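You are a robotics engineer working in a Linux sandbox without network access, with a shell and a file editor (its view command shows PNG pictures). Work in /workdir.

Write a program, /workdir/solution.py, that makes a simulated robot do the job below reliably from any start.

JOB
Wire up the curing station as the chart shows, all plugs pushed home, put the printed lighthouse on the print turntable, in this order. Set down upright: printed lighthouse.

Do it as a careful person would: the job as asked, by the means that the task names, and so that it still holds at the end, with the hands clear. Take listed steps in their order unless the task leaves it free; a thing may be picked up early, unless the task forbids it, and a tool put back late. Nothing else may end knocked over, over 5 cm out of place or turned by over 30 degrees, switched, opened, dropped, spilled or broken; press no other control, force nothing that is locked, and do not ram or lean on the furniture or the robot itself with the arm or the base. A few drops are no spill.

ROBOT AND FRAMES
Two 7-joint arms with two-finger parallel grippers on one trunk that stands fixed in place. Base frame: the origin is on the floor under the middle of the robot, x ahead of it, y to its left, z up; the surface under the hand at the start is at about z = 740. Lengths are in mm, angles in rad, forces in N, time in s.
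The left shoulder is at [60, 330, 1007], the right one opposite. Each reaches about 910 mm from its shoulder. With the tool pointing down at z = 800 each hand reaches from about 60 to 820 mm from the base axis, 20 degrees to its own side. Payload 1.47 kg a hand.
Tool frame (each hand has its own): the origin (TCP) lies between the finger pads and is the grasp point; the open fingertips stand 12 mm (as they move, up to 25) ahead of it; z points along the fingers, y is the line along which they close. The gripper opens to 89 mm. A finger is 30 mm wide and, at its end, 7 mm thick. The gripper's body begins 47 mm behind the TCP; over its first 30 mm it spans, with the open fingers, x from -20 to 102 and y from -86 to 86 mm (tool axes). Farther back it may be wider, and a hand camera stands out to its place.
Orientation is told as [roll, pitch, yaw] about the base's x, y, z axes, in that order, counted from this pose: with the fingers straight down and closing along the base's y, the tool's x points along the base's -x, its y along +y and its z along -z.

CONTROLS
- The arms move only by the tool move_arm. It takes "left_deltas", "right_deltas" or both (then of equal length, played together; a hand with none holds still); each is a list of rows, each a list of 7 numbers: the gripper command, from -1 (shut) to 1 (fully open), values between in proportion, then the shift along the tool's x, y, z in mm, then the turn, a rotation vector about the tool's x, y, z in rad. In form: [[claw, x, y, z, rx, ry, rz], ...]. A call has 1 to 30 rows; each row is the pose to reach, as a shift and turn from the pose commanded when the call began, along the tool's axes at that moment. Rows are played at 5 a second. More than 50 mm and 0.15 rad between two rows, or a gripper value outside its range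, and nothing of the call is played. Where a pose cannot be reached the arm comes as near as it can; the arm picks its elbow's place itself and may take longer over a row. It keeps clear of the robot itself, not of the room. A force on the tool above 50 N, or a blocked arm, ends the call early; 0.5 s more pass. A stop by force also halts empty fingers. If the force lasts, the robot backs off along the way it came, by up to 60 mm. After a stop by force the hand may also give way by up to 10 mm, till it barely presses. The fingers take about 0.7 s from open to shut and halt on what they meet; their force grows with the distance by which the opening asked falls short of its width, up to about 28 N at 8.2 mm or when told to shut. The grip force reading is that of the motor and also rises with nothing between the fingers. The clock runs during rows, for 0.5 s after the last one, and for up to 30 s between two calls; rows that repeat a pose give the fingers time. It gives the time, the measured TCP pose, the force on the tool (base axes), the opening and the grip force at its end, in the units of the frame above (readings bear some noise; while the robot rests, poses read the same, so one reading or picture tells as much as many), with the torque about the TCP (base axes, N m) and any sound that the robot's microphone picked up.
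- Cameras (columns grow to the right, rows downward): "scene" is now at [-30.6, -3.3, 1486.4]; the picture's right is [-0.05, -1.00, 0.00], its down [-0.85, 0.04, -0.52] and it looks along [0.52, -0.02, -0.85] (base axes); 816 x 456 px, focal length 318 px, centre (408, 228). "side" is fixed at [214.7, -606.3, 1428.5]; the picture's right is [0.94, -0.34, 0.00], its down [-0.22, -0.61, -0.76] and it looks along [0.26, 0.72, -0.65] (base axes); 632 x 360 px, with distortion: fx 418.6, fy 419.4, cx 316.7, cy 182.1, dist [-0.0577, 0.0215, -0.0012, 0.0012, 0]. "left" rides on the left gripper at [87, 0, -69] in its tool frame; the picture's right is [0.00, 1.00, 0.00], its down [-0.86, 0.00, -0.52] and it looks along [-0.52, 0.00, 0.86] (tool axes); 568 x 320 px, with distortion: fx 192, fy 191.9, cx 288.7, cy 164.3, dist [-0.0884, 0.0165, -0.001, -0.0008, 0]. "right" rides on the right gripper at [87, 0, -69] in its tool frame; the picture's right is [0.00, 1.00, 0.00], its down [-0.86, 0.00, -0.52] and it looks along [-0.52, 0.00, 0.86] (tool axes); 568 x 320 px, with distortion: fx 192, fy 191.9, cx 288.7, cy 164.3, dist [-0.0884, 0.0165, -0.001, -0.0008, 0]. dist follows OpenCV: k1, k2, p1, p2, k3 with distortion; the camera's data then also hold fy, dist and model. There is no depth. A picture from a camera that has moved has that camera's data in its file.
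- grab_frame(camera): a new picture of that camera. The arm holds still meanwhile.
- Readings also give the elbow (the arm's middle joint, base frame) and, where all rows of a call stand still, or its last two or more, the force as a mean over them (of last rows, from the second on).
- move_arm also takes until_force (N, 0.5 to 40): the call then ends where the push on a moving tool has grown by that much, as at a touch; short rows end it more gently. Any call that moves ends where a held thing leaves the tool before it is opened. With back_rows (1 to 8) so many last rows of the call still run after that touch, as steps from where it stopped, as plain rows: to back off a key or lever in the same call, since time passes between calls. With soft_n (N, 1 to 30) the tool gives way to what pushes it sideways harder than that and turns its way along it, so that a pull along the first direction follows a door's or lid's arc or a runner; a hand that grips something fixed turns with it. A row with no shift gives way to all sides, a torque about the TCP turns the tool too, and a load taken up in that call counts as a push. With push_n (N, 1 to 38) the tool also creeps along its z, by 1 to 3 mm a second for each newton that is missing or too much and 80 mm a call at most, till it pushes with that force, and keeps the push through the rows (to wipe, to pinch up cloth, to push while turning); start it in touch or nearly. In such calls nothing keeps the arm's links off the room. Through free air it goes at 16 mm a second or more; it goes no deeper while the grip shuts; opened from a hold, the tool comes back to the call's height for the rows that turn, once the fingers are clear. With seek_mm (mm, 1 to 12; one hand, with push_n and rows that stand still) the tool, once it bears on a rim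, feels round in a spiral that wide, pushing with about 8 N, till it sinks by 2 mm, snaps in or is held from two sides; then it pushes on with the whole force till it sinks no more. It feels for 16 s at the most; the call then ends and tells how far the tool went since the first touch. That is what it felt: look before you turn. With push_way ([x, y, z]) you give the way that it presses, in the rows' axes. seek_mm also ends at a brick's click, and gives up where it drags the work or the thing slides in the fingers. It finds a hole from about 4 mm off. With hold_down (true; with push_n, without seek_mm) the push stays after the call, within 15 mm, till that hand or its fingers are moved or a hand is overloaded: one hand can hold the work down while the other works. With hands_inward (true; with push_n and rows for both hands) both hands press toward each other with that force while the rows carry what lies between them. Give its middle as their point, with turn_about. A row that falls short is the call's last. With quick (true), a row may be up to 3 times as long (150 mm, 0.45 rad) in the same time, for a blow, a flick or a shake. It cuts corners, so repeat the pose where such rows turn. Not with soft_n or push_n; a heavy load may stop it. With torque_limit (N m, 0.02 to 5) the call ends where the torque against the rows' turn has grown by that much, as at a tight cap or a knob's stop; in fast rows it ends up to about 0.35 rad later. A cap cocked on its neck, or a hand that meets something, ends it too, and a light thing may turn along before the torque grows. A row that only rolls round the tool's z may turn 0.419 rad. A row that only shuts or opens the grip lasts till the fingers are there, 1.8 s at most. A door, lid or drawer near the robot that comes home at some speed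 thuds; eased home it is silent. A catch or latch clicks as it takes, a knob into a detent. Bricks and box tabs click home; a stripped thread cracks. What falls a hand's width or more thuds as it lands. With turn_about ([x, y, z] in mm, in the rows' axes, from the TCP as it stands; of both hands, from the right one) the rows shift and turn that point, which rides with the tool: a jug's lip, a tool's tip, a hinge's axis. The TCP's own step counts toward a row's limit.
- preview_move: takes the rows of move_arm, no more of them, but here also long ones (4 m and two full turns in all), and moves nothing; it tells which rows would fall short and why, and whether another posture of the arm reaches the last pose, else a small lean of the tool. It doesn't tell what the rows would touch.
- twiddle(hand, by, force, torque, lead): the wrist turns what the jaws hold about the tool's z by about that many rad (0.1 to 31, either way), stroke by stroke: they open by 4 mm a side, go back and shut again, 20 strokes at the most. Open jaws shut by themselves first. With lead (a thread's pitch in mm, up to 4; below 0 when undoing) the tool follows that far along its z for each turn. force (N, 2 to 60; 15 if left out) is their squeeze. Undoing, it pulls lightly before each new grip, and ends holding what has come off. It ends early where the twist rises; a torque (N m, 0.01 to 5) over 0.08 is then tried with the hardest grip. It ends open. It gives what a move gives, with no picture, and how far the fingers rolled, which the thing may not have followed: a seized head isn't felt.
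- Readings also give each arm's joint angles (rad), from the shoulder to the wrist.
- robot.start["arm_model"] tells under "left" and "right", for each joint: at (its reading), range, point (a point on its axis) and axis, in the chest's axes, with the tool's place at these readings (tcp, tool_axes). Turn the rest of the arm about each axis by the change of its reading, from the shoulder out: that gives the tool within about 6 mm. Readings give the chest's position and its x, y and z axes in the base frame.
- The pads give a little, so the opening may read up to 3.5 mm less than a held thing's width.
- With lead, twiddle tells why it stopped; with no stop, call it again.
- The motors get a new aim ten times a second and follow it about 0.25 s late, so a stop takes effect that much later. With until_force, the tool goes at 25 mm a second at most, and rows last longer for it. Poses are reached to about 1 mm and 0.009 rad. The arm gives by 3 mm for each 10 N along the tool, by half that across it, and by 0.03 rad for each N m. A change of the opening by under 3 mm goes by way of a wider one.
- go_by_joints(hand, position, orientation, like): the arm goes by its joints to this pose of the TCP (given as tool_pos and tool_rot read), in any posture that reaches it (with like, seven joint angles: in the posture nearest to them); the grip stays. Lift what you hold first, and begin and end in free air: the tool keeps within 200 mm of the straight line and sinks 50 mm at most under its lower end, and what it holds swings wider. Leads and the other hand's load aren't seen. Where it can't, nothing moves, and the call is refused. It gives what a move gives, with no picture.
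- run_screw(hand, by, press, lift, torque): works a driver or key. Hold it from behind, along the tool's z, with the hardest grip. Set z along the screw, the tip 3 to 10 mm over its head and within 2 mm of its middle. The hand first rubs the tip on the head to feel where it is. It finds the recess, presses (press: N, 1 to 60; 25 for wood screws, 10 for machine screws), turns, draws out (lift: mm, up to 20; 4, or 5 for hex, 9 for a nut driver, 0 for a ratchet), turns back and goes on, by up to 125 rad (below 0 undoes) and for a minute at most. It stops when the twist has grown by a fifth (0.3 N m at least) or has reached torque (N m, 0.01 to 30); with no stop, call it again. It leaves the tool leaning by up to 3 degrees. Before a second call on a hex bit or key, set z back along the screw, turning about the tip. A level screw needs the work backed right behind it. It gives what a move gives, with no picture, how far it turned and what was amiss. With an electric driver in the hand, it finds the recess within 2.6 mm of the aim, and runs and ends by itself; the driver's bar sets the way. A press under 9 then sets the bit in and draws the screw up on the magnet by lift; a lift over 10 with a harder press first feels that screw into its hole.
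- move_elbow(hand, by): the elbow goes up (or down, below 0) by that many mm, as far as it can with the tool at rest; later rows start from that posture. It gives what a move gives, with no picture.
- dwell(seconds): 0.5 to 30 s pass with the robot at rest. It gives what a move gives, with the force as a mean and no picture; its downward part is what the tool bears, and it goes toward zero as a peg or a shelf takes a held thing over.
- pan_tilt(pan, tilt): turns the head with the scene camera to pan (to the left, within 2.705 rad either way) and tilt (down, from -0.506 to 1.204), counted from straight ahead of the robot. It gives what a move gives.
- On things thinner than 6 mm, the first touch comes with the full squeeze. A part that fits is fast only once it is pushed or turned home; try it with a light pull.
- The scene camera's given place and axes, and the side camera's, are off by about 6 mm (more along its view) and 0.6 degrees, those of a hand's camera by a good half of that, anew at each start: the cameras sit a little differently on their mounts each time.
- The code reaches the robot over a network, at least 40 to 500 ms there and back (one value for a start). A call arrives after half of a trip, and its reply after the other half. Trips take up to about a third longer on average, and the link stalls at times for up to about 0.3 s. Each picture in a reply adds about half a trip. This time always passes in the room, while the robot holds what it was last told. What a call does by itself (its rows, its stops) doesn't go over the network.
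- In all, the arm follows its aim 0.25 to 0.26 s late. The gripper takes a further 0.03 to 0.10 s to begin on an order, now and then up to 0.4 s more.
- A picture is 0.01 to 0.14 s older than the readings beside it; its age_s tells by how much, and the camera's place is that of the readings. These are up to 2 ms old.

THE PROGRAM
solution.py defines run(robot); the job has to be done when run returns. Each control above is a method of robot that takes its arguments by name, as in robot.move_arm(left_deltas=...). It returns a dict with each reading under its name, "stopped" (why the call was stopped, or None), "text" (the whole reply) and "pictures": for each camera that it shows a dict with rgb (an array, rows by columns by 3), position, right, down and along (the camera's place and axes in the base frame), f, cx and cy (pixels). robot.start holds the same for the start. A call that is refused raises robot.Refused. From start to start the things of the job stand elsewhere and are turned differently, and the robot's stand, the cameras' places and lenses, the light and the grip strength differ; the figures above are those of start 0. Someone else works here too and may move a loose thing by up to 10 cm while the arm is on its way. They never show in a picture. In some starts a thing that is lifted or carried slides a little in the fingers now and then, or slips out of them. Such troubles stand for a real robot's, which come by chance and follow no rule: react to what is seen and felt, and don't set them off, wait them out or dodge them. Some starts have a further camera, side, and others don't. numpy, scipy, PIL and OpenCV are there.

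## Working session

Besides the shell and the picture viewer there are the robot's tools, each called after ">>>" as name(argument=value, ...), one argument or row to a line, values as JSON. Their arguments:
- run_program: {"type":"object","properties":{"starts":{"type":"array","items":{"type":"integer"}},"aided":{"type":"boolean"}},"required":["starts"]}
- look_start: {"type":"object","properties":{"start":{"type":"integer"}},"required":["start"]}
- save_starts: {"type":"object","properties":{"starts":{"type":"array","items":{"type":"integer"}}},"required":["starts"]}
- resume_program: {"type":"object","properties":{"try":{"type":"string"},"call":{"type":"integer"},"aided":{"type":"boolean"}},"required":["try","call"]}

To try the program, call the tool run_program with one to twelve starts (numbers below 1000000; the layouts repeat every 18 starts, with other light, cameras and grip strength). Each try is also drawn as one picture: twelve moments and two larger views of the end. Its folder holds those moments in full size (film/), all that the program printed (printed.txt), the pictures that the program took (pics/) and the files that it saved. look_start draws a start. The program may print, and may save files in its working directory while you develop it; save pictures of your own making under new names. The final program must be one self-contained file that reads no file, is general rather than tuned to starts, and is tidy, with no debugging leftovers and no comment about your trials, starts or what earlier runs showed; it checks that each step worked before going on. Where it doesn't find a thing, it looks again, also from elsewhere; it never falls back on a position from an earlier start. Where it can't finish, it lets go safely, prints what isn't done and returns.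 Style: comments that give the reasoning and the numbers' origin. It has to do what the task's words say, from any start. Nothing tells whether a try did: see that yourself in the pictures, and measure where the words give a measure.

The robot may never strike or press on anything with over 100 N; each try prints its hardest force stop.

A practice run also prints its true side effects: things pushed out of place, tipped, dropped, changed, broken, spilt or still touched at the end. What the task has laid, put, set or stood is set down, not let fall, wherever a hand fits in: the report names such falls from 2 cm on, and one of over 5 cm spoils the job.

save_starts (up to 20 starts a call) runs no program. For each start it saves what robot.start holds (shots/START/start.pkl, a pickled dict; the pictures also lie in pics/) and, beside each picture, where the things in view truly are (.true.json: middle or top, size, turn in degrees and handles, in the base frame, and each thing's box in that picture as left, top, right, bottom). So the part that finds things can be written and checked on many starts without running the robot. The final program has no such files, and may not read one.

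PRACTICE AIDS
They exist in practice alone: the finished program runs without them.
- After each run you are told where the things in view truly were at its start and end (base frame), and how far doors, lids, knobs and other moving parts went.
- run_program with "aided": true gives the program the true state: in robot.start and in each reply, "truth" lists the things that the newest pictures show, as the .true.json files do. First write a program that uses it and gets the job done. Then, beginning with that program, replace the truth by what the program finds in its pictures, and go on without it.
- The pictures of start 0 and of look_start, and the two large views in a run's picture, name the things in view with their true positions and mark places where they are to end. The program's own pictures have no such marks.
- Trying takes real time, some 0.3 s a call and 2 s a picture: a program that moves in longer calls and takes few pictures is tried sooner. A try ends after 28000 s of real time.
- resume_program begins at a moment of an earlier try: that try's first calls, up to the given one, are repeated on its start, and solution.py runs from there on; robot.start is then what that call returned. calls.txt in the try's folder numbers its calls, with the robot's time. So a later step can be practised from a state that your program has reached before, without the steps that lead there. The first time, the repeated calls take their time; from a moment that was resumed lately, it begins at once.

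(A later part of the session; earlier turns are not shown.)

```bash
cd /workdir && cat src/a_head.py src/g_arms.py src/f_grasp.py
```

```text
"""Wire the curing station as its chart shows, then stand the lighthouse on the turntable."""
import contextlib
import functools
import itertools
from collections import Counter, namedtuple

import cv2
import numpy as np
from scipy import ndimage, sparse
from scipy.optimize import least_squares
from scipy.sparse.csgraph import dijkstra
from scipy.spatial import cKDTree
from scipy.spatial.transform import Rotation

# ---------------------------------------------------------------- the bench and its things (mm)
# The station's boxes are screwed down in one row.  All work is planned in the station's frame:
# origin on the bench under the middle of the timer's front, x into the boxes, y along the row.
# Sizes were measured by triangulation with the hand cameras.
BENCH_Z = 740.0                                 # in the base frame; the sockets refine it
RING_Z, PIN_Z = 35.2, 35.8                      # height of a socket's ring and of a seated plug
PORT_Y = (69.0, 23.0, -23.0, -69.0)             # timer ports 1 to 4
DEVICE_Y = (290.0, 170.0, -170.0, -290.0)       # the devices' sockets
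SOCKET_Y = PORT_Y + DEVICE_Y
RING_RADIUS, HOLE_RADIUS = 11.0, 3.4
TURNTABLE = np.array([42.5, -170.0, 76.0])      # the middle of its plate, which is 64 mm across

# Hue (degrees), chroma (against the white-balanced bench) and allowed hue error of each colour.
# Red and yellow get a narrow gate because the wood of the bench's edge lies between them.
COLOURS = {'red': (2, 0.68, 14), 'yellow': (48, 0.82, 11), 'green': (132, 0.35, 30),
           'blue': (-138, 0.55, 20), 'purple': (-95, 0.30, 17)}
LEADS = ('red', 'yellow', 'green', 'blue')
HANDS = ('left', 'right')
SIDE, OTHER = {'left': 1.0, 'right': -1.0}, {'left': 'right', 'right': 'left'}
TOOL_DOWN = np.diag([-1.0, 1.0, -1.0])          # tool axes at roll = pitch = yaw = 0
AHEAD, LEFT, UP = np.eye(3)


class Trouble(Exception):
    """A step did not work out; the caller looks again and tries anew."""


class OutOfReach(Trouble):
    """An arm has not got to where it was sent."""


SETBACKS = (Trouble, ValueError, IndexError, cv2.error)     # a picture that makes no sense may also break a fit


def turned(rotvec):
    return Rotation.from_rotvec(rotvec).as_matrix()


def euler(roll, pitch, yaw):
    return Rotation.from_euler('xyz', [roll, pitch, yaw]).as_matrix()


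def heading(yaw):
    return np.array([np.cos(yaw), np.sin(yaw), 0.0])


def wrap(angle):
    return (angle + np.pi) % (2 * np.pi) - np.pi


def norm(vector):
    return float(np.linalg.norm(vector))


class Frame:
    """A place with three axes (the columns of a matrix)."""

    def __init__(self, place=np.zeros(3), axes=np.eye(3)):
        self.place, self.axes = np.array(place, float), axes

    def outer(self, points):
        """Points given in this frame, told in the frame that it stands in."""
        return self.place + np.asarray(points) @ self.axes.T

    def inner(self, points):
        return (np.asarray(points) - self.place) @ self.axes

    def carry(self, frame):
        return Frame(self.outer(frame.place), self.axes @ frame.axes)

    def relate(self, frame):
        return Frame(self.inner(frame.place), self.axes.T @ frame.axes)

    def nudged(self, step):
        """This frame shifted and turned (rotation vector) along its own axes."""
        return self.carry(Frame(step[:3], turned(step[3:])))

    @property
    def yaw(self):
        return float(np.arctan2(self.axes[1, 0], self.axes[0, 0]))

    @property
    def rise(self):
        """The angle by which the x axis points above level."""
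        return float(np.arcsin(np.clip(self.axes[2, 0], -1, 1)))


def level_frame(x, y, z, yaw):
    return Frame([x, y, z], euler(0.0, 0.0, yaw))


# ---------------------------------------------------------------- the arms
TRAVEL_Z = 140.0            # TCP height at which the fingers pass over everything on the bench


class Arms:
    """Moves the hands through grip frames given in the station's frame."""
    # Joint angles of either arm: elbow up, with all joints far from their ends; and the upper arm
    # leaning forward, from where the shoulder does not wind up to its end as the arm stretches.
    POSTURE, FORWARD = [1.2, -0.5, -0.6, 2.1, -0.3, 1.5, -2.45], [0.3, 0.45, 0.6, 1.6, -0.3, 1.1, -1.9]

    def __init__(self, robot):
        self.robot, self.reading = robot, robot.start
        self.station = {hand: Frame(BENCH_Z * UP) for hand in HANDS}
        self.mount = {hand: np.zeros(6) for hand in HANDS}
        self.opening = {hand: self.gap(hand) for hand in HANDS}
        self.heard = ''

    def grip(self, hand):
        return self.station[hand].relate(Frame(self.reading[f'{hand}_tool_pos'],
                                               euler(*self.reading[f'{hand}_tool_rot'])))

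    def gap(self, hand):
        return self.reading[f'{hand}_finger_gap']

    def look(self, hand):
        return View(self.robot.grab_frame(camera=hand)['pictures'][hand], self.station[hand], self.mount[hand])

    @property
    def shoulders(self):
        return {hand: flat(self.station[hand].inner([60.0, 330.0 * SIDE[hand], 0.0])) for hand in HANDS}

    def stretch(self, hand, places):
        """The level distance from the shoulder; the arm reaches about 725 mm with the tool down."""
        return np.abs(flat(np.array(places)) - self.shoulders[hand])

    def parked(self, hand):
        """High beside the robot: out of the other arm's way and of the scene camera's sight."""
        return self.station[hand].relate(Frame([330.0, 400.0 * SIDE[hand], 1050.0]))

    def rise(self, hand):
        """The way straight up to the height of travel."""
        here = self.grip(hand)
        return [at_height(here, TRAVEL_Z)] if here.place[2] < TRAVEL_Z - 10 else []

    def alone(self, hand, way):
        """The ways of both hands: one rises and goes its way, the other gets out of it."""
        other = OTHER[hand]
        return {hand: self.rise(hand) + list(way), other: self.rise(other) + [self.parked(other)]}

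    def _between(self, hand, way, step, turn):
        """Frames from the present one along the way, at most step and turn apart."""
        def coordinates(frame):
            roll, pitch, yaw = Rotation.from_matrix(frame.axes).as_euler('xyz')
            # The wrist turns far outward but little inward, so yaw is counted accordingly.
            return np.array([*frame.place, roll, pitch, SIDE[hand] * (wrap(SIDE[hand] * yaw - 1.3) + 1.3)])

        corners = [coordinates(frame) for frame in [self.grip(hand)] + list(way)]
        frames = []
        for start, end in zip(corners, corners[1:]):
            count = int(max(norm(end[:3] - start[:3]) / step, np.abs(end[3:] - start[3:]).sum() / turn)) + 1
            frames += [Frame(at[:3], euler(*at[3:])) for at in np.linspace(start, end, count + 1)[1:]]
        return frames

    def _rows(self, hand, start, frames):
        claw = float(np.clip(self.opening[hand] / 44.5 - 1, -1, 1))
        steps = [start.relate(frame) for frame in frames]
        return [[claw, *(TOOL_DOWN @ step.place).tolist(),
                 *(TOOL_DOWN @ Rotation.from_matrix(step.axes).as_rotvec()).tolist()] for step in steps]

    def _paths(self, ways, step, turn):
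        paths = {hand: self._between(hand, way, step, turn) for hand, way in ways.items()}
        length = max(map(len, paths.values()))
        return {hand: path + path[-1:] * (length - len(path)) for hand, path in paths.items()}

    def _play(self, starts, paths, **options):
        """One call of move_arm; returns why it was stopped, if it was."""
        try:
            self.reading = self.robot.move_arm(**options, **{
                f'{hand}_deltas': self._rows(hand, starts[hand], path) for hand, path in paths.items()})
        except self.robot.Refused as refusal:
            raise Trouble(f'a move was refused ({refusal})')
        self.heard += self.reading.get('heard') or ''
        dbg_move(self, paths, options)  #dbg
        return self.reading['stopped']

    def reaches(self, ways):
        for step in (30.0, 60.0, 120.0, 400.0):     # the finest rows that fit into one call
            paths = self._paths(ways, step, step / 300)
            if max(map(len, paths.values())) <= 30:
                break
        try:
            reply = self.robot.preview_move(**{f'{hand}_deltas': self._rows(hand, self.grip(hand), path[:30])
                                               for hand, path in paths.items()})
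        except self.robot.Refused:
            return False
        dbg('   preview', {k: v for k, v in reply.items() if 'short' in k} or reply['text'][:60])  #dbg
        return not any('fall short' in key for key in reply)

    def move_both(self, ways, step=45.0, **options):
        """Plays the ways; tells whether the touch that until_force asks for ended them."""
        paths = self._paths(ways, step, 0.13)
        if step > 10.0:         # after quick rows the arm needs one more to settle
            paths = {hand: path + path[-1:] for hand, path in paths.items()}
        starts = {hand: self.grip(hand) for hand in ways}
        while any(paths.values()):
            stopped = self._play(starts, {hand: path[:30] for hand, path in paths.items()}, **options)
            if stopped and 'as much as was asked' in stopped:
                return True
            if stopped:
                raise (OutOfReach if 'other arm' in stopped else Trouble)(stopped)
            starts = {hand: path[:30][-1] for hand, path in paths.items()}
            paths = {hand: path[30:] for hand, path in paths.items()}
            if any(norm(self.grip(hand).place - start.place) > 12.0 for hand, start in starts.items()):
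                raise OutOfReach('an arm fell short of its goal')
        return False

    def move(self, hand, *way, step=45.0, **options):
        return self.move_both({hand: way}, step, **options)

    def move_alone(self, hand, *way):
        """With both hands empty.  Arms that are crossed, hinder each other or wind up are parked first."""
        if SIDE[hand] * self.grip(OTHER[hand]).place[1] < 150.0:
            with contextlib.suppress(OutOfReach):
                self.move_both(self.alone(hand, way))
                return
        self.park()
        self.move_both(self.alone(hand, way))

    def get_up(self, hand):
        """Rises.  Near its shoulder a leaning hand cannot, as the elbow folds to its end; it is then set upright."""
        here = self.grip(hand)
        for frame in (at_height(here, TRAVEL_Z), grip_frame([*here.place[:2], TRAVEL_Z], here.yaw)):
            if self.rise(hand):
                with contextlib.suppress(OutOfReach):
                    self.move(hand, frame)

    def innermost_first(self):
        """The order in which the hands can go outward without meeting."""
        return sorted(HANDS, key=lambda hand: SIDE[hand] * self.grip(hand).place[1])

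    def park(self):
        """One hand after the other, and once more for one that the other has held up."""
        dbg('   PARK')  #dbg
        for hand in self.innermost_first() * 2:
            self.get_up(hand)
            if not self.unwind(hand) and norm(self.grip(hand).place - self.parked(hand).place) > 12.0:
                with contextlib.suppress(OutOfReach):
                    self.move(hand, *self.rise(hand), self.parked(hand))

    def set_fingers(self, hand, opening):
        self.opening[hand] = opening
        self.move(hand, self.grip(hand), step=1.0)

    def take_posture(self, hand, joints, place):
        """Goes by the joints to a place in the base frame; only from up high, as the tool may sink by 50 mm."""
        if self.grip(hand).place[2] > 250.0:
            with contextlib.suppress(self.robot.Refused):
                self.reading = self.robot.go_by_joints(hand=hand, position=place,
                                                       orientation=[0.0, 0.0, 0.0], like=joints)
                dbg('   POSTURE', hand, self.reading[f'{hand}_joint angles'], self.reading['stopped'])  #dbg

    def unwind(self, hand):
        """Where two of its axes line up, an arm may slip into a posture in which it reaches little; True if it had."""
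        if np.abs(np.subtract(self.reading[f'{hand}_joint angles'], self.POSTURE))[:5].max() < 2.0:
            return False
        dbg('   UNWIND', hand, self.reading[f'{hand}_joint angles'])  #dbg
        # The wrist may be at its inward end, so the hand turns outward as it goes on up.
        for frame in (at_height(self.grip(hand), 300.0), self.parked(hand)):
            with contextlib.suppress(OutOfReach):
                self.move(hand, grip_frame(frame.place, 0.9 * SIDE[hand]))
        self.take_posture(hand, self.POSTURE, self.station[hand].outer(self.parked(hand).place).tolist())
        return True

    def make_ready(self, hand):
        """The hand rises; it shuts with its next move, when no cable is left between the fingers."""
        self.get_up(hand)
        self.unwind(hand)
        self.opening[hand] = 0.0

    def stretch_out(self, hand):
        """Readies one arm for its longest reach."""
        self.move_alone(hand, self.parked(hand))
        self.take_posture(hand, self.FORWARD, [400.0, -80.0 * SIDE[hand], 1020.0])

    def seek(self, hand):
        """Feels for a hole ahead and pushes into it; the caller judges by the outcome."""
        here = self.grip(hand)
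        self._play({hand: here}, {hand: [here]}, push_n=20.0, seek_mm=5.0, push_way=(TOOL_DOWN @ here.axes[0]).tolist())

    def press(self, hand, force):
        """Pushes the held plug ahead with this force, and takes away the side loads that would jam it."""
        for _ in range(5):
            excess = self.reading[f'{hand}_wrist_force'] @ self.station[hand].axes + force * AHEAD
            if np.abs(excess).max() < 1.5:
                return
            # The arm gives by 1 mm for 2.2 N; slightly shorter steps do not overshoot.
            self.move(hand, shifted(self.grip(hand), excess / [2.6, 4.0, 4.0]), step=10.0)


# ---------------------------------------------------------------- planning a grasp
# A grip frame has its origin at the TCP; unturned, the fingers point down, close along y, and the
# hand camera is behind (-x).  The narrowly opened fingertips end this far below the TCP.
FINGER_LENGTH, FINGER_HALF_WIDTH, FINGER_THICKNESS = 24.7, 15.0, 7.0
TIPS_BEHIND = 5.0           # of a plug's middle, so that its nose stands 3 mm out of the fingers
DEEP, SHALLOW = 1.4, 4.8    # fingertips over the bench; the second clears a 3.6 mm cable
PLUG_OPENING = 24.0
# The hand bulges 46 mm forward above the fingers, so it leans back while it plugs in: a little to
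# miss the fan, which stands 25 mm behind the fronts, and more for the lamp's panel, flush with them.
LEAN, LAMP_LEAN, LAMP_Y = 0.12, 0.35, DEVICE_Y[3]

# The fingers come down at the entry and close at the grip; covered: a cable lies over the nose.
Grasp = namedtuple('Grasp', 'cost opening entry grip covered')


def lean_at(y):
    return LAMP_LEAN if y == LAMP_Y else LEAN


def grip_frame(place, yaw=0.0, lean=0.0):
    """With lean the fingertips point forward, away from the camera."""
    return Frame(place, euler(0.0, -lean, yaw))


def shifted(frame, by):
    return Frame(frame.place + by, frame.axes)


def raised(frame, by):
    return shifted(frame, by * UP)


def at_height(frame, z):
    return raised(frame, z - frame.place[2])


def tip_drop(lean):
    """How far the fingers' lowest corner lies under the TCP."""
    return FINGER_LENGTH * np.cos(lean) + FINGER_HALF_WIDTH * abs(np.sin(lean))


def plug_grip(plug, lean):
    """The grip that takes in nearly the whole height of a plug's body."""
    return plug.carry(grip_frame([-TIPS_BEHIND - FINGER_LENGTH * np.sin(lean), 0.0,
                                  DEEP - PLUG_HALF_WIDTH + tip_drop(lean)], 0.0, lean))


def grip_for(target, held):
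    """The grip frame that brings a thing, held as given, to the target frame."""
    return target.carry(held.relate(Frame()))


def clears_station(grip):
    """Whether fingers, knuckles, body and camera stay off the boxes and what stands on them."""
    points = [[x, side * y, z] for side in (-1, 1) for x, y, z in (
        (15, 21, -25), (-15, 21, -25), (18, 36, 20), (-18, 36, 20), (20, 55, 47), (-20, 55, 47),
        (25, 65, 77), (-25, 65, 77), (46, 15, 85), (40, 45, 110), (-102, 45, 47), (-110, 45, 80))]
    x, y, z = grip.outer(points).T
    # The boxes are 70 high, knob and plates 82, fan and lamp 165.
    boxes = (np.abs(y) < 350) & ((x > -2) & (z < 72) | (x > 12) & (z < 84))
    tall = (x > 22) & (np.abs(y - 170) < 55) | (x > 0) & (np.abs(y + 315) < 40)
    return not np.any(boxes | tall & (z < 165))


class Surroundings:
    """What lies round a plug, mapped along and across it: flat on the bench, and raised."""
    STEP = 1.5
    ALONG, ACROSS = np.arange(-90.0, 90.1, STEP), np.arange(-30.0, 30.1, STEP)

    def __init__(self, views, colour, plug):
        self.plug = plug
        ground = level_frame(*plug.place[:2], max(plug.place[2] - PLUG_HALF_WIDTH, 0.0), plug.yaw)
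        levels = [ground.outer(grid(z * UP, AHEAD, self.ALONG, LEFT, self.ACROSS)) for z in np.arange(2.0, 45.0, 3.0)]
        layers = np.array([agreed(views, COLOURS, level, plug) for level in levels])
        foreign = np.delete(layers[4:], list(COLOURS).index(colour), 1)     # higher than the plug itself
        self.low, self.high, self.foreign = (ndimage.uniform_filter(part.max((0, 1)), 2)
                                             for part in (layers[:2], layers[2:], foreign))

    def grasp(self, lean, backwards=False):
        """The best way for the fingers to get round the plug.

        They come down where nothing raised lies under them and slide along the plug, which pushes a
        cable that lies over it out of the way.  They pass over cables that are flat on the bench.
        """
        way = -1 if backwards else 1
        low, high = self.low[::way, ::way], self.high[::way, ::way]
        # A cable that runs between the fingers would be lifted with the plug.
        between = self.foreign[::way, np.abs(self.ACROSS) < 10].max(1)
        covered = high[(self.ALONG > 0) & (self.ALONG < 30)][:, np.abs(self.ACROSS) < 14].max() > 0.3
        # The footprint of a fingertip, with 1 to 2 mm to spare all round.
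        size = round((2 * FINGER_HALF_WIDTH + 4) / self.STEP), round((FINGER_THICKNESS + 1) / self.STEP)
        low, high = ndimage.maximum_filter(low, size), ndimage.maximum_filter(high, size)
        high = np.maximum(high, ndimage.uniform_filter1d(between, size[0] // 2)[:, None])
        tilt = way * np.clip(self.plug.rise, -0.2, 0.2)
        grip = plug_grip(Frame(self.plug.place, euler(0.0, -tilt, self.plug.yaw + np.pi * backwards)), lean)

        def under_fingers(layer, slide, aside, opening):
            across = aside + np.array([-0.5, 0.5]) * (opening + FINGER_THICKNESS)
            return float(layer[np.searchsorted(self.ALONG + self.STEP / 2, slide - TIPS_BEHIND),
                               np.searchsorted(self.ACROSS + self.STEP / 2, across)].max())

        def frame_at(slide, aside, tips):
            frame = shifted(grip, euler(0.0, 0.0, grip.yaw) @ [slide, aside, 0.0])
            return at_height(frame, max(grip.place[2], tips + tip_drop(grip.rise)))

        best = Grasp(np.inf, PLUG_OPENING, grip, grip, covered)
        for slide in np.arange(-60.0, 55.0, 3.0):
            end = np.clip(slide, -6.0, 0.0)
            if not (clears_station(frame_at(slide, 0.0, DEEP)) and clears_station(frame_at(end, 0.0, DEEP))):
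                continue
            for opening, aside in ((PLUG_OPENING, 0.0), (20.0, 0.0), (PLUG_OPENING, -2.5), (PLUG_OPENING, 2.5)):
                blocked = np.clip(under_fingers(high, slide, aside, opening) - 0.2, 0, 0.3) / 0.3
                flat = slide == end and max(under_fingers(low, slide, aside, opening), blocked) < 0.25
                tips = DEEP if flat else SHALLOW
                # Steeply leaning fingers that are also shallow would hold little more than an edge.
                cost = (4.0 * blocked + abs(slide) / 60 + 0.6 * (slide != end)
                        + 0.1 * (aside != 0 or opening < PLUG_OPENING) + 1.5 * (lean > LEAN and not flat))
                if cost < best.cost:
                    best = Grasp(cost, opening, frame_at(slide, aside, tips), frame_at(end, 0.0, tips),
                                 covered or (slide < end and blocked < 0.3))
        return best
```

```bash
cd /workdir && cat src/i_job.py
```

```text
# ---------------------------------------------------------------- the job
HOVER = 55.0                # over the grip: the camera then has 1.3 px to the mm on the plug
# TCP x, y (to the hand's own side), z, yaw (outward) and lean of the views of the sockets.
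CALIBRATION_POSES = ((-150, 150, 140, -0.4, 0.5), (-70, 120, 98, 0.35, 0.1),
                     (-110, -20, 160, -0.2, 0.0), (-90, 60, 98, 0.0, 0.35))
# From the first pose both hand cameras together see the bench from its edge to the sockets.
SURVEY_POSES = ((-200, 120, 175, 0.0, 0.0), (-235, 200, 210, 0.0, 0.0), (-140, 160, 150, 0.0, 0.0))


def mirrored(hand, x, y, z, yaw, lean):
    return grip_frame([x, SIDE[hand] * y, z], SIDE[hand] * yaw, lean)


def get_bearings(arms):
    """Finds the station for each arm and returns the two sockets of each lead, left one first."""
    for pan, tilt in ((0.0, 0.95), (0.0, 0.75), (0.3, 0.9), (-0.3, 0.9)):
        try:
            arms.move_alone('left', arms.parked('left'))
            arms.robot.pan_tilt(pan=pan, tilt=tilt)
            scene = View(arms.robot.grab_frame(camera='scene')['pictures']['scene'])
            station = find_station(scene)
            rows = read_chart(scene)
            views = {hand: [] for hand in HANDS}
            for hand in HANDS:
                arms.station[hand] = station
                arms.make_ready(hand)
                for pose in CALIBRATION_POSES:
                    arms.move_alone(hand, mirrored(hand, *pose))
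                    views[hand].append(arms.look(hand))
                    if len(views[hand]) == 1:
                        arms.station[hand] = shift_station(views[hand][0], station)
                station, arms.mount[hand] = calibrate(views[hand], arms.station[hand])
                arms.station[hand] = station
                arms.move_alone(hand, mirrored(hand, -175, 260, 175, 0.0, 0.0))      # out of the other's way
                dbg(hand, station, arms.mount[hand].round(3))  #dbg
            devices = ring_colours(views['left'] + views['right'])
            return {colour: sorted((port, devices[colour]), reverse=True) for colour, port in zip(rows, PORT_Y)}
        except SETBACKS as trouble:
            print(f'Looking again: {trouble}.')
    raise Trouble('the station and its chart could not be made out')


# How a move is made: the plug as it lies, the hand, and whether that takes it with the pin towards the camera.
Step = namedtuple('Step', 'cost move plug hand backwards grasp')


def frame_of(plug):
    """A planned plug's frame: on the bench, or just before its socket."""
    if plug.seated:
        return seat(plug.place.imag, Wiring.PIN_DEPTH + 28.0)
    return level_frame(plug.place.real, plug.place.imag, PLUG_HALF_WIDTH, plug.yaw)


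def lean_for(plug):
    return lean_at(plug.place.imag) if plug.seated else LEAN


class Wiring:
    ROUNDS = 36             # a dozen moves, and room for new tries at each
    PIN_DEPTH = PIN_TIP - PLUG_HALF_LENGTH - 1.0
    LOW, HIGH = 62.0, 200.0     # a carried plug: just over the seated ones, and with its whole cable in the air
    TOP = 500.0             # a lifted plug: the other one then dangles over everything
    SPAN = 280.0            # from plug to plug; beyond that the cable begins to pull
    TENSION = 4.0           # N; a lead that slides freely needs far less

    def __init__(self, arms, sockets):
        self.arms, self.sockets = arms, sockets
        self.colours = {y: colour for colour, ys in sockets.items() for y in ys}
        self.filled, self.pushed_again = set(), set()       # sockets
        self.tries = []         # the steps that have been begun
        self.shifts = Counter()     # how often each lead has been moved without being plugged in

    def missing(self):
        return [f'the {colour} lead\'s {"timer" if y in PORT_Y else "device"} end'
                for y, colour in self.colours.items() if y not in self.filled]

    def run(self, lighthouse):
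        looks = stowings = 0
        for _ in range(self.ROUNDS):
            try:
                survey = self.survey(SURVEY_POSES[looks % len(SURVEY_POSES)])
                lighthouse.hanging = bool(self.filled)
                if not self.missing():
                    if self.check_seats():
                        return
                elif stowings < 4 and lighthouse.in_the_way(survey.views):
                    stowings += 1
                    lighthouse.bring(onto_turntable=False)
                elif len(survey.courses) < len(LEADS) and looks < len(SURVEY_POSES) - 1:
                    looks += 1          # a plug is hidden; if it is from everywhere, the others may uncover it
                else:
                    looks += 1          # after a setback the next look is from elsewhere
                    planner = Planner(survey, self.arms.shoulders, self.shifts)
                    self.take_step(self.choose(survey, planner), survey, planner)
                    looks = 0
            except SETBACKS as trouble:
                print(f'Trying anew: {trouble}.')
                self.let_go()
        raise Trouble('the wiring does not come right')

    def survey(self, pose):
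        arms = self.arms
        for hand in arms.innermost_first():
            arms.make_ready(hand)       # shut fingers hide the least
            arms.move(hand, *arms.rise(hand), mirrored(hand, *pose))
        if max(map(arms.gap, HANDS)) > 2.0:
            raise Trouble('a lead hangs in the fingers')
        survey = Survey([arms.look(hand) for hand in HANDS], self.sockets)
        dbg_survey(self.arms, survey)  #dbg
        self.filled = survey.filled
        return survey

    # ------------------------------------------------------------ which plug next
    def choose(self, survey, planner):
        """The first step of the best plan that an arm can make."""
        arms, limits = self.arms, {}        # from which stretch on a kind of move has proved out of reach

        @functools.lru_cache(None)
        def surroundings(colour, end):
            return Surroundings(survey.views, colour, survey.plugs[colour][end])

        @functools.lru_cache(None)
        def takings(colour, end, lean):
            """The ways of taking a plug: cost, hand, backwards, grasp."""
            plug, found = survey.plugs[colour][end], []
            # A plug that still lies where it was reached for is better taken in another way, or later.
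            failed = [(old.hand, old.backwards) for old in self.tries
                      if old.move.colour == colour and norm(old.plug.place - plug.place) < 25.0]
            for backwards in (False, True):
                grasp = surroundings(colour, end).grasp(lean, backwards)
                for hand in HANDS:
                    cost = grasp.cost + inward(hand, grasp.grip.yaw) + 4.0 * backwards
                    found.append((cost + len(failed) + 2.0 * failed.count((hand, backwards)), hand, backwards, grasp))
            dbg('   option', colour, end, lean, 'grasp', round(found[0][3].cost, 2), 'tries', failed)  #dbg
            return found

        def stretch_for(hand, move):
            ends = [survey.plugs[move.colour][move.end].place, frame_of(move.goal).place]
            # High over the landing, the arm has about 90 mm less reach.
            return max(*arms.stretch(hand, ends),
                       90.0 + abs(move.landing.place - arms.shoulders[hand]) if move.landing else 0.0)

        def kind(hand, backwards, move):
            return hand, backwards, move.colour, move.end, move.goal.seated, bool(move.landing)

        def best_step(move):
            plug, steps = survey.plugs[move.colour][move.end], []
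            for cost, hand, backwards, grasp in takings(move.colour, move.end, lean_for(move.goal)):
                stretch = stretch_for(hand, move)
                cost += inward(hand, wrap(move.goal.yaw + np.pi * backwards))
                if backwards and move.goal.seated or stretch > limits.get(kind(hand, backwards, move), np.inf):
                    cost = np.inf
                steps.append(Step(cost + stretch / 5000 + 6.0 * ramp(stretch, 700, 900),
                                  move, plug, hand, backwards, grasp))
            return min(steps, key=lambda step: step.cost)

        for _ in range(12):
            moves = planner.plan(lambda move: best_step(move).cost)
            if not moves:
                break
            step = best_step(moves[0])
            grip = step.grasp.grip
            way = [at_height(grip, TRAVEL_Z), step.grasp.entry, grip]
            goal = seat(step.move.goal.place.imag, -3.0) if step.move.goal.seated else frame_of(step.move.goal)
            onward = [grip_for(frame, grip.relate(step.plug))
                      for frame in self.flight(survey, step.move, step.plug) + [goal]]
            if clears_station(onward[-2]) and arms.reaches(arms.alone(step.hand, way + onward)):
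                return step
            stretch = stretch_for(step.hand, step.move) - 20.0 if arms.reaches(arms.alone(step.hand, way)) else 0.0
            limits[kind(step.hand, step.backwards, step.move)] = stretch
        raise Trouble('no plug can be taken as things are seen from here')

    def flight(self, survey, move, start):
        """The frames through which a plug is carried, up to just before or over its goal.

        Raised and drawn back, it peels its cable off the bench and lets it down anew, on top of all
        else.  But a cable that stays under another would lift that, so then the plug is kept low.
        """
        other, goal = flat(survey.plugs[move.colour][1 - move.end].place), frame_of(move.goal)
        covered = survey.covered_at(move.colour)
        peeled = bool(move.landing) or not covered.size

        def aloft(frame, other):
            z = self.HIGH if peeled else self.LOW
            back = min(0.35 * z * peeled, max(frame.place[0] + 240.0, 0.0))
            frame = level_frame(frame.place[0] - back, frame.place[1], z, frame.yaw)
            room = np.sqrt(max(self.SPAN ** 2 - abs(flat(frame.place) - other) ** 2, 0.0))
            return at_height(frame, np.clip(room, self.LOW, z))

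        def dangling(place, z):
            """Nose up, for a longer reach; the cable then comes down about 40 mm behind the plug."""
            return Frame([np.clip(place.real + 40.0, -280.0, -55.0), place.imag, z],
                         euler(0.0, -0.4 * ramp(z, 200.0, 400.0), 0.0))

        frames = [aloft(start, other)]
        if move.landing:
            # Pulled up from where it lies under others, a cable slides through without dragging them along.
            over = flat(along(survey.courses[move.colour], covered)).mean() if covered.size else other
            # The other plug touches down 35 mm ahead and topples the way that the cable is then laid.
            course = foretold(move.end, move.goal, move.landing).course[::2 * move.end - 1]
            other, pin = course[1], course[1] + 1.4 * (course[0] - course[2])
            frames += [dangling(over, 300.0), dangling(over, self.TOP), dangling(pin, self.TOP),
                       dangling(pin, 425.0), dangling(course[8], 340.0), dangling(course[15], 250.0)]
        # Turning near the boxes would swing the hand against them.
        last = shifted(goal, -20.0 * AHEAD) if move.goal.seated else goal
        frames.append(aloft(last, other))
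        return frames + ([raised(last, 20.0), goal] if move.goal.seated else [raised(goal, 22.0)])

    # ------------------------------------------------------------ one plug
    def take_step(self, step, survey, planner):
        arms, move, hand = self.arms, step.move, step.hand
        dbg_step(step, planner, survey)  #dbg
        self.tries.append(step)
        self.shifts[move.colour] += not move.goal.seated
        plug, views = self.sight_plug(step, survey)
        grasp = Surroundings(views, move.colour, plug).grasp(lean_for(move.goal), step.backwards)
        if not np.isfinite(grasp.cost):
            raise Trouble(f'the {move.colour} plug lies too near the boxes')
        dbg('   grasp', round(grasp.cost, 2), grasp.opening, plug.relate(grasp.entry), 'covered', grasp.covered)  #dbg
        held = self.pick_plug(hand, move.colour, plug, grasp)
        flight = [grip_for(frame, held) for frame in self.flight(survey, move, plug)]
        if arms.move(hand, *flight, step=25.0, until_force=self.TENSION):
            print(f'The {move.colour} lead is caught.')
            self.lay_down(hand, grasp.grip)
        elif not move.goal.seated:
            self.lay_down(hand, grip_for(frame_of(move.goal), held))
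        elif not self.plug_in(hand, held, move.goal.place.imag):
            self.lay_down(hand, grip_for(frame_of(planner.spot_instead(move)), held))

    def sight_plug(self, step, survey):
        """Brings the hand over the plug; returns the plug's frame as seen from near, and the views."""
        arms, hand, colour = self.arms, step.hand, step.move.colour
        arms.opening[hand] = PLUG_OPENING
        hover = raised(step.grasp.grip, HOVER)
        arms.move_alone(hand, at_height(hover, TRAVEL_Z), hover)
        near = [arms.look(hand)]
        plug = fit_shape(near, colour, PLUG, step.plug, (6, 6, 0, 0, 0, 0.2), (9.0, 3.5))
        if likeness(near, colour, PLUG, plug) < 0.66 or norm(plug.place - step.plug.place) > 9.0:
            raise Trouble(f'the {colour} plug is no longer where it was')

        def lies_flat():
            return plug.place[2] < PLUG_HALF_WIDTH + 1.3 and abs(plug.rise) < 0.06

        plug = fit_shape(survey.views + near, colour, PLUG, plug, (3, 3, 3, 0, 0.1, 0.1), (3.5,))
        dbg('   3 views', plug); dbg_truth(self.arms, colour)  #dbg
        if not lies_flat():
            # It may rest on a cable; a second near view, from the side, tells its height and tilt.
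            sides = [raised(shifted(hover, way * 70.0 * hover.axes[:, 1]), 10.0) for way in (-1, 1)]
            for side in sorted(sides, key=lambda frame: frame.place[0] + 0.3 * arms.stretch(hand, frame.place)):
                if clears_station(side) and arms.reaches({hand: [side]}):
                    arms.move(hand, side)
                    near.append(arms.look(hand))
                    arms.move(hand, hover)
                    plug = fit_shape(near, colour, PLUG, plug, (3, 3, 3, 0, 0.1, 0.1), (3.5,))
                    dbg('   2 near views', plug)  #dbg
                    break
        if lies_flat():
            level = level_frame(*plug.place[:2], PLUG_HALF_WIDTH, plug.yaw)
            plug = fit_shape(near, colour, PLUG, level, (3, 3, 0, 0, 0, 0.1), (3.5,))
        if any(norm(plug.place - seat(y).place) < 8.0 for y in self.filled):
            raise Trouble(f'that {colour} plug is in its socket already')
        return plug, survey.views + near

    def pick_plug(self, hand, colour, plug, grasp):
        """Takes the plug off the bench and returns its frame in the grip."""
        arms, grip = self.arms, grasp.grip
        arms.opening[hand] = grasp.opening
        arms.move(hand, at_height(grasp.entry, arms.grip(hand).place[2]), raised(grasp.entry, 24.0), step=15.0)
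        if arms.move(hand, grasp.entry, step=4.0, until_force=4.0):
            if arms.grip(hand).place[2] > grasp.entry.place[2] + 5.0:
                raise Trouble(f'the fingers met something over the {colour} plug')
            # They stand on a cable; a little higher they let it lie and still reach the plug.
            grip = at_height(grip, arms.grip(hand).place[2] + 1.0)
            arms.move(hand, at_height(grasp.entry, grip.place[2]), step=4.0)
        if norm((grip.place - grasp.entry.place)[:2]) > 3.0:
            arms.move(hand, grip, step=4.0, until_force=6.0)

        # The plug may have been nudged on the way, so the last word is that of a new picture.
        for corrections in range(3):
            view, here = arms.look(hand), arms.grip(hand)
            now = fit_shape([view], colour, PLUG, plug, (6, 4, 0, 0, 0, 0.2))
            wanted = at_height(now.carry(plug.relate(grip)), here.place[2])
            miss = here.relate(wanted)
            dbg('   before closing', now, round(likeness([view], colour, PLUG, now), 2), 'miss', miss)  #dbg
            if likeness([view], colour, PLUG, now) < 0.6 or abs(miss.place[1]) > 7.0 or abs(miss.yaw) > 0.5:
                raise Trouble(f'the {colour} plug is not between the fingers')
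            if abs(miss.place[0]) < 2.5:
                break
            if corrections == 2:
                raise Trouble(f'the {colour} plug gives way before the fingers')
            arms.move(hand, wanted, step=4.0, until_force=6.0)
        # The body is 14 mm wide.  A first closing to just that finds a stray cable without crushing it.
        for opening in (13.0, 0.0):
            arms.set_fingers(hand, opening)
            if not 12.5 < arms.gap(hand) < 14.8:
                raise Trouble(f'the fingers did not close on the {colour} plug alone')

        # Closing centres the plug and turns it into line; its place along the fingers stays.
        here = arms.grip(hand)
        held = here.relate(now)
        held = Frame(held.place * [1, 0, 1], euler(0.0, -held.rise, np.pi * (held.axes[0, 0] < 0)))
        way = [raised(here, 4.0)]
        if grasp.covered:       # the nose is drawn out from under the cable before it is lifted
            way.append(shifted(way[0], -35.0 * heading(here.yaw)))
        arms.move(hand, *way, raised(way[-1], 20.0), step=12.0)
        return held

    def plug_in(self, hand, held, y):
        """Pushes the plug that is held before its socket home; False if it is still in the hand."""
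        arms, colour = self.arms, self.colours[y]
        if arms.gap(hand) < 11.0:
            raise Trouble(f'the {colour} plug slipped out of the fingers')
        view, here = arms.look(hand), arms.grip(hand)
        now = fit_shape([view], colour, PLUG, here.carry(held), (4, 0.5, 0, 0, 0, 0))
        dbg('   in hand', held, 'slip', here.carry(held).relate(now), round(likeness([view], colour, PLUG, now), 2)); dbg_truth(self.arms, colour, hand)  #dbg
        if likeness([view], colour, PLUG, now) < 0.6 or norm(here.carry(held).place - now.place) > 5.0:
            print(f'The {colour} plug has shifted in the fingers.')
            return False
        held = here.relate(now)

        def out():
            """How far the plug is out of home, if it has kept its place in the fingers."""
            return seat(y).place[0] - arms.grip(hand).outer(held.place)[0]

        arms.heard = ''
        if not arms.move(hand, grip_for(seat(y, self.PIN_DEPTH + 5.0), held), step=5.0, until_force=8.0):
            # Firm enough for the catch, but a pin that meets the rim does not shift the plug in the grip.
            arms.move(hand, grip_for(seat(y, self.PIN_DEPTH + 2.0), held), grip_for(seat(y, -9.0), held),
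                      step=2.0, until_force=15.0)
            if 'snap' not in arms.heard:
                dbg('   SEEK from', round(out(), 1))  #dbg
                arms.press(hand, 2.0)
                arms.seek(hand)
            self.press_home(hand)
        snapped, left_out = 'snap' in arms.heard, out()
        dbg('   home', snapped, 'depth', round(left_out, 1))  #dbg
        if not snapped and left_out > 4.0:
            print(f'The {colour} plug did not go in.')
            arms.move(hand, shifted(arms.grip(hand), -45.0 * AHEAD), step=8.0)
            return False
        self.release(hand, PLUG_OPENING)
        if not snapped or left_out > 2.5:
            self.push_again(y)
        return True

    def press_home(self, hand):
        """The catch has 2 mm of play.  A light push is left, or the hand would spring ahead as it opens."""
        self.arms.press(hand, 11.0)
        self.arms.press(hand, 3.0)

    def release(self, hand, opening):
        self.arms.set_fingers(hand, opening)
        self.arms.move(hand, raised(self.arms.grip(hand), 45.0), step=20.0)

    def drop_off(self, hand):
        """Lets go on the bench.  The cable turns a freed plug, which then jams between narrow fingers."""
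        arms, low = self.arms, self.arms.grip(hand)
        for opening in (45.0, 70.0):
            self.release(hand, opening)
            arms.set_fingers(hand, 9.0)
            if arms.gap(hand) < 11.0:
                return
            arms.move(hand, low, step=5.0, until_force=3.0)
        self.release(hand, 70.0)

    def lay_down(self, hand, grip):
        arms = self.arms
        here = arms.grip(hand)
        if norm((here.place - grip.place)[:2]) > 10.0:
            z = max(here.place[2], grip.place[2] + self.LOW)
            arms.move(hand, at_height(here, z), at_height(grip, z), raised(grip, 22.0), step=20.0)
        arms.move(hand, raised(grip, -3.0), step=2.0, until_force=3.0)      # slowly, as the bench is hard
        self.drop_off(hand)

    def let_go(self):
        """After a setback: lays a plug that is still held on the bench and lifts the hands."""
        arms = self.arms
        for hand in HANDS:
            here = arms.grip(hand)
            try:
                if arms.opening[hand] == 0.0 and arms.gap(hand) > 2.0 and here.place[2] > 45.0:
                    clear = shifted(here, min(-90.0 - here.place[0], 0.0) * AHEAD)
                    arms.move(hand, clear, step=10.0)
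                    arms.move(hand, at_height(clear, tip_drop(here.rise) + DEEP), step=3.0, until_force=3.0)
                    self.drop_off(hand)
                elif here.place[2] < 45.0 and here.place[0] < -50.0:
                    self.drop_off(hand)
                elif here.place[2] < 85.0:
                    self.release(hand, PLUG_OPENING)
            except Trouble as trouble:
                print(f'While letting go: {trouble}.')

    # ------------------------------------------------------------ are they home?
    def view_of_socket(self, y):
        arms = self.arms
        hand = min(HANDS, key=lambda hand: arms.stretch(hand, ring_at(y)))
        arms.make_ready(hand)
        arms.move_alone(hand, *(grip_frame([-50.0, y, z], 0.0, LEAN) for z in (TRAVEL_Z, 105.0)))
        return hand, arms.look(hand)

    def standing_out(self, view, y):
        """How far the view shows a plug out of home."""
        colour = self.colours[y]
        plug = fit_shape([view], colour, PLUG, seat(y), (4, 1, 0, 0, 0, 0.05))
        dbg('   seat', colour, y, 'out', round(seat(y).place[0] - plug.place[0], 2), plug, round(likeness([view], colour, PLUG, plug), 2))  #dbg
        if likeness([view], colour, PLUG, plug) < 0.5:
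            raise Trouble(f'the {colour} plug is not in its socket')
        return seat(y).place[0] - plug.place[0]

    def push_again(self, y):
        arms, colour = self.arms, self.colours[y]
        hand, view = self.view_of_socket(y)
        grip = plug_grip(seat(y, min(self.standing_out(view, y), 6.0) + 1.0), lean_at(y))
        print(f'Pushing the {colour} plug home again.')
        arms.opening[hand] = PLUG_OPENING
        arms.move(hand, at_height(grip, arms.grip(hand).place[2]), raised(grip, 26.0), step=20.0)
        if arms.move(hand, grip, step=4.0, until_force=4.0):
            raise Trouble(f'the fingers met something beside the {colour} plug')
        arms.set_fingers(hand, 0.0)
        arms.move(hand, shifted(grip, 20.0 * AHEAD), step=2.0, until_force=20.0)
        self.press_home(hand)
        self.release(hand, PLUG_OPENING)
        self.pushed_again.add(y)

    def check_seats(self):
        """Looks at every plug from near, since a pull on a cable can draw one out; True if all were home."""
        doubtful = []
        for ys in np.reshape(sorted(self.colours, reverse=True), (-1, 2)):
            _, view = self.view_of_socket(ys.mean())
            dbg_truth(self.arms)  #dbg
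            # A small gap that a firm push has not taken away is an error of the picture.
            # Before a device's ring, which has its colour, a plug seems about 1 mm farther out.
            doubtful += [y for y in ys if self.standing_out(view, y)
                         > (3.0 if y in self.pushed_again else 1.1) + 0.8 * (y in DEVICE_Y)]
        for y in doubtful:
            self.push_again(y)
        return not doubtful
```

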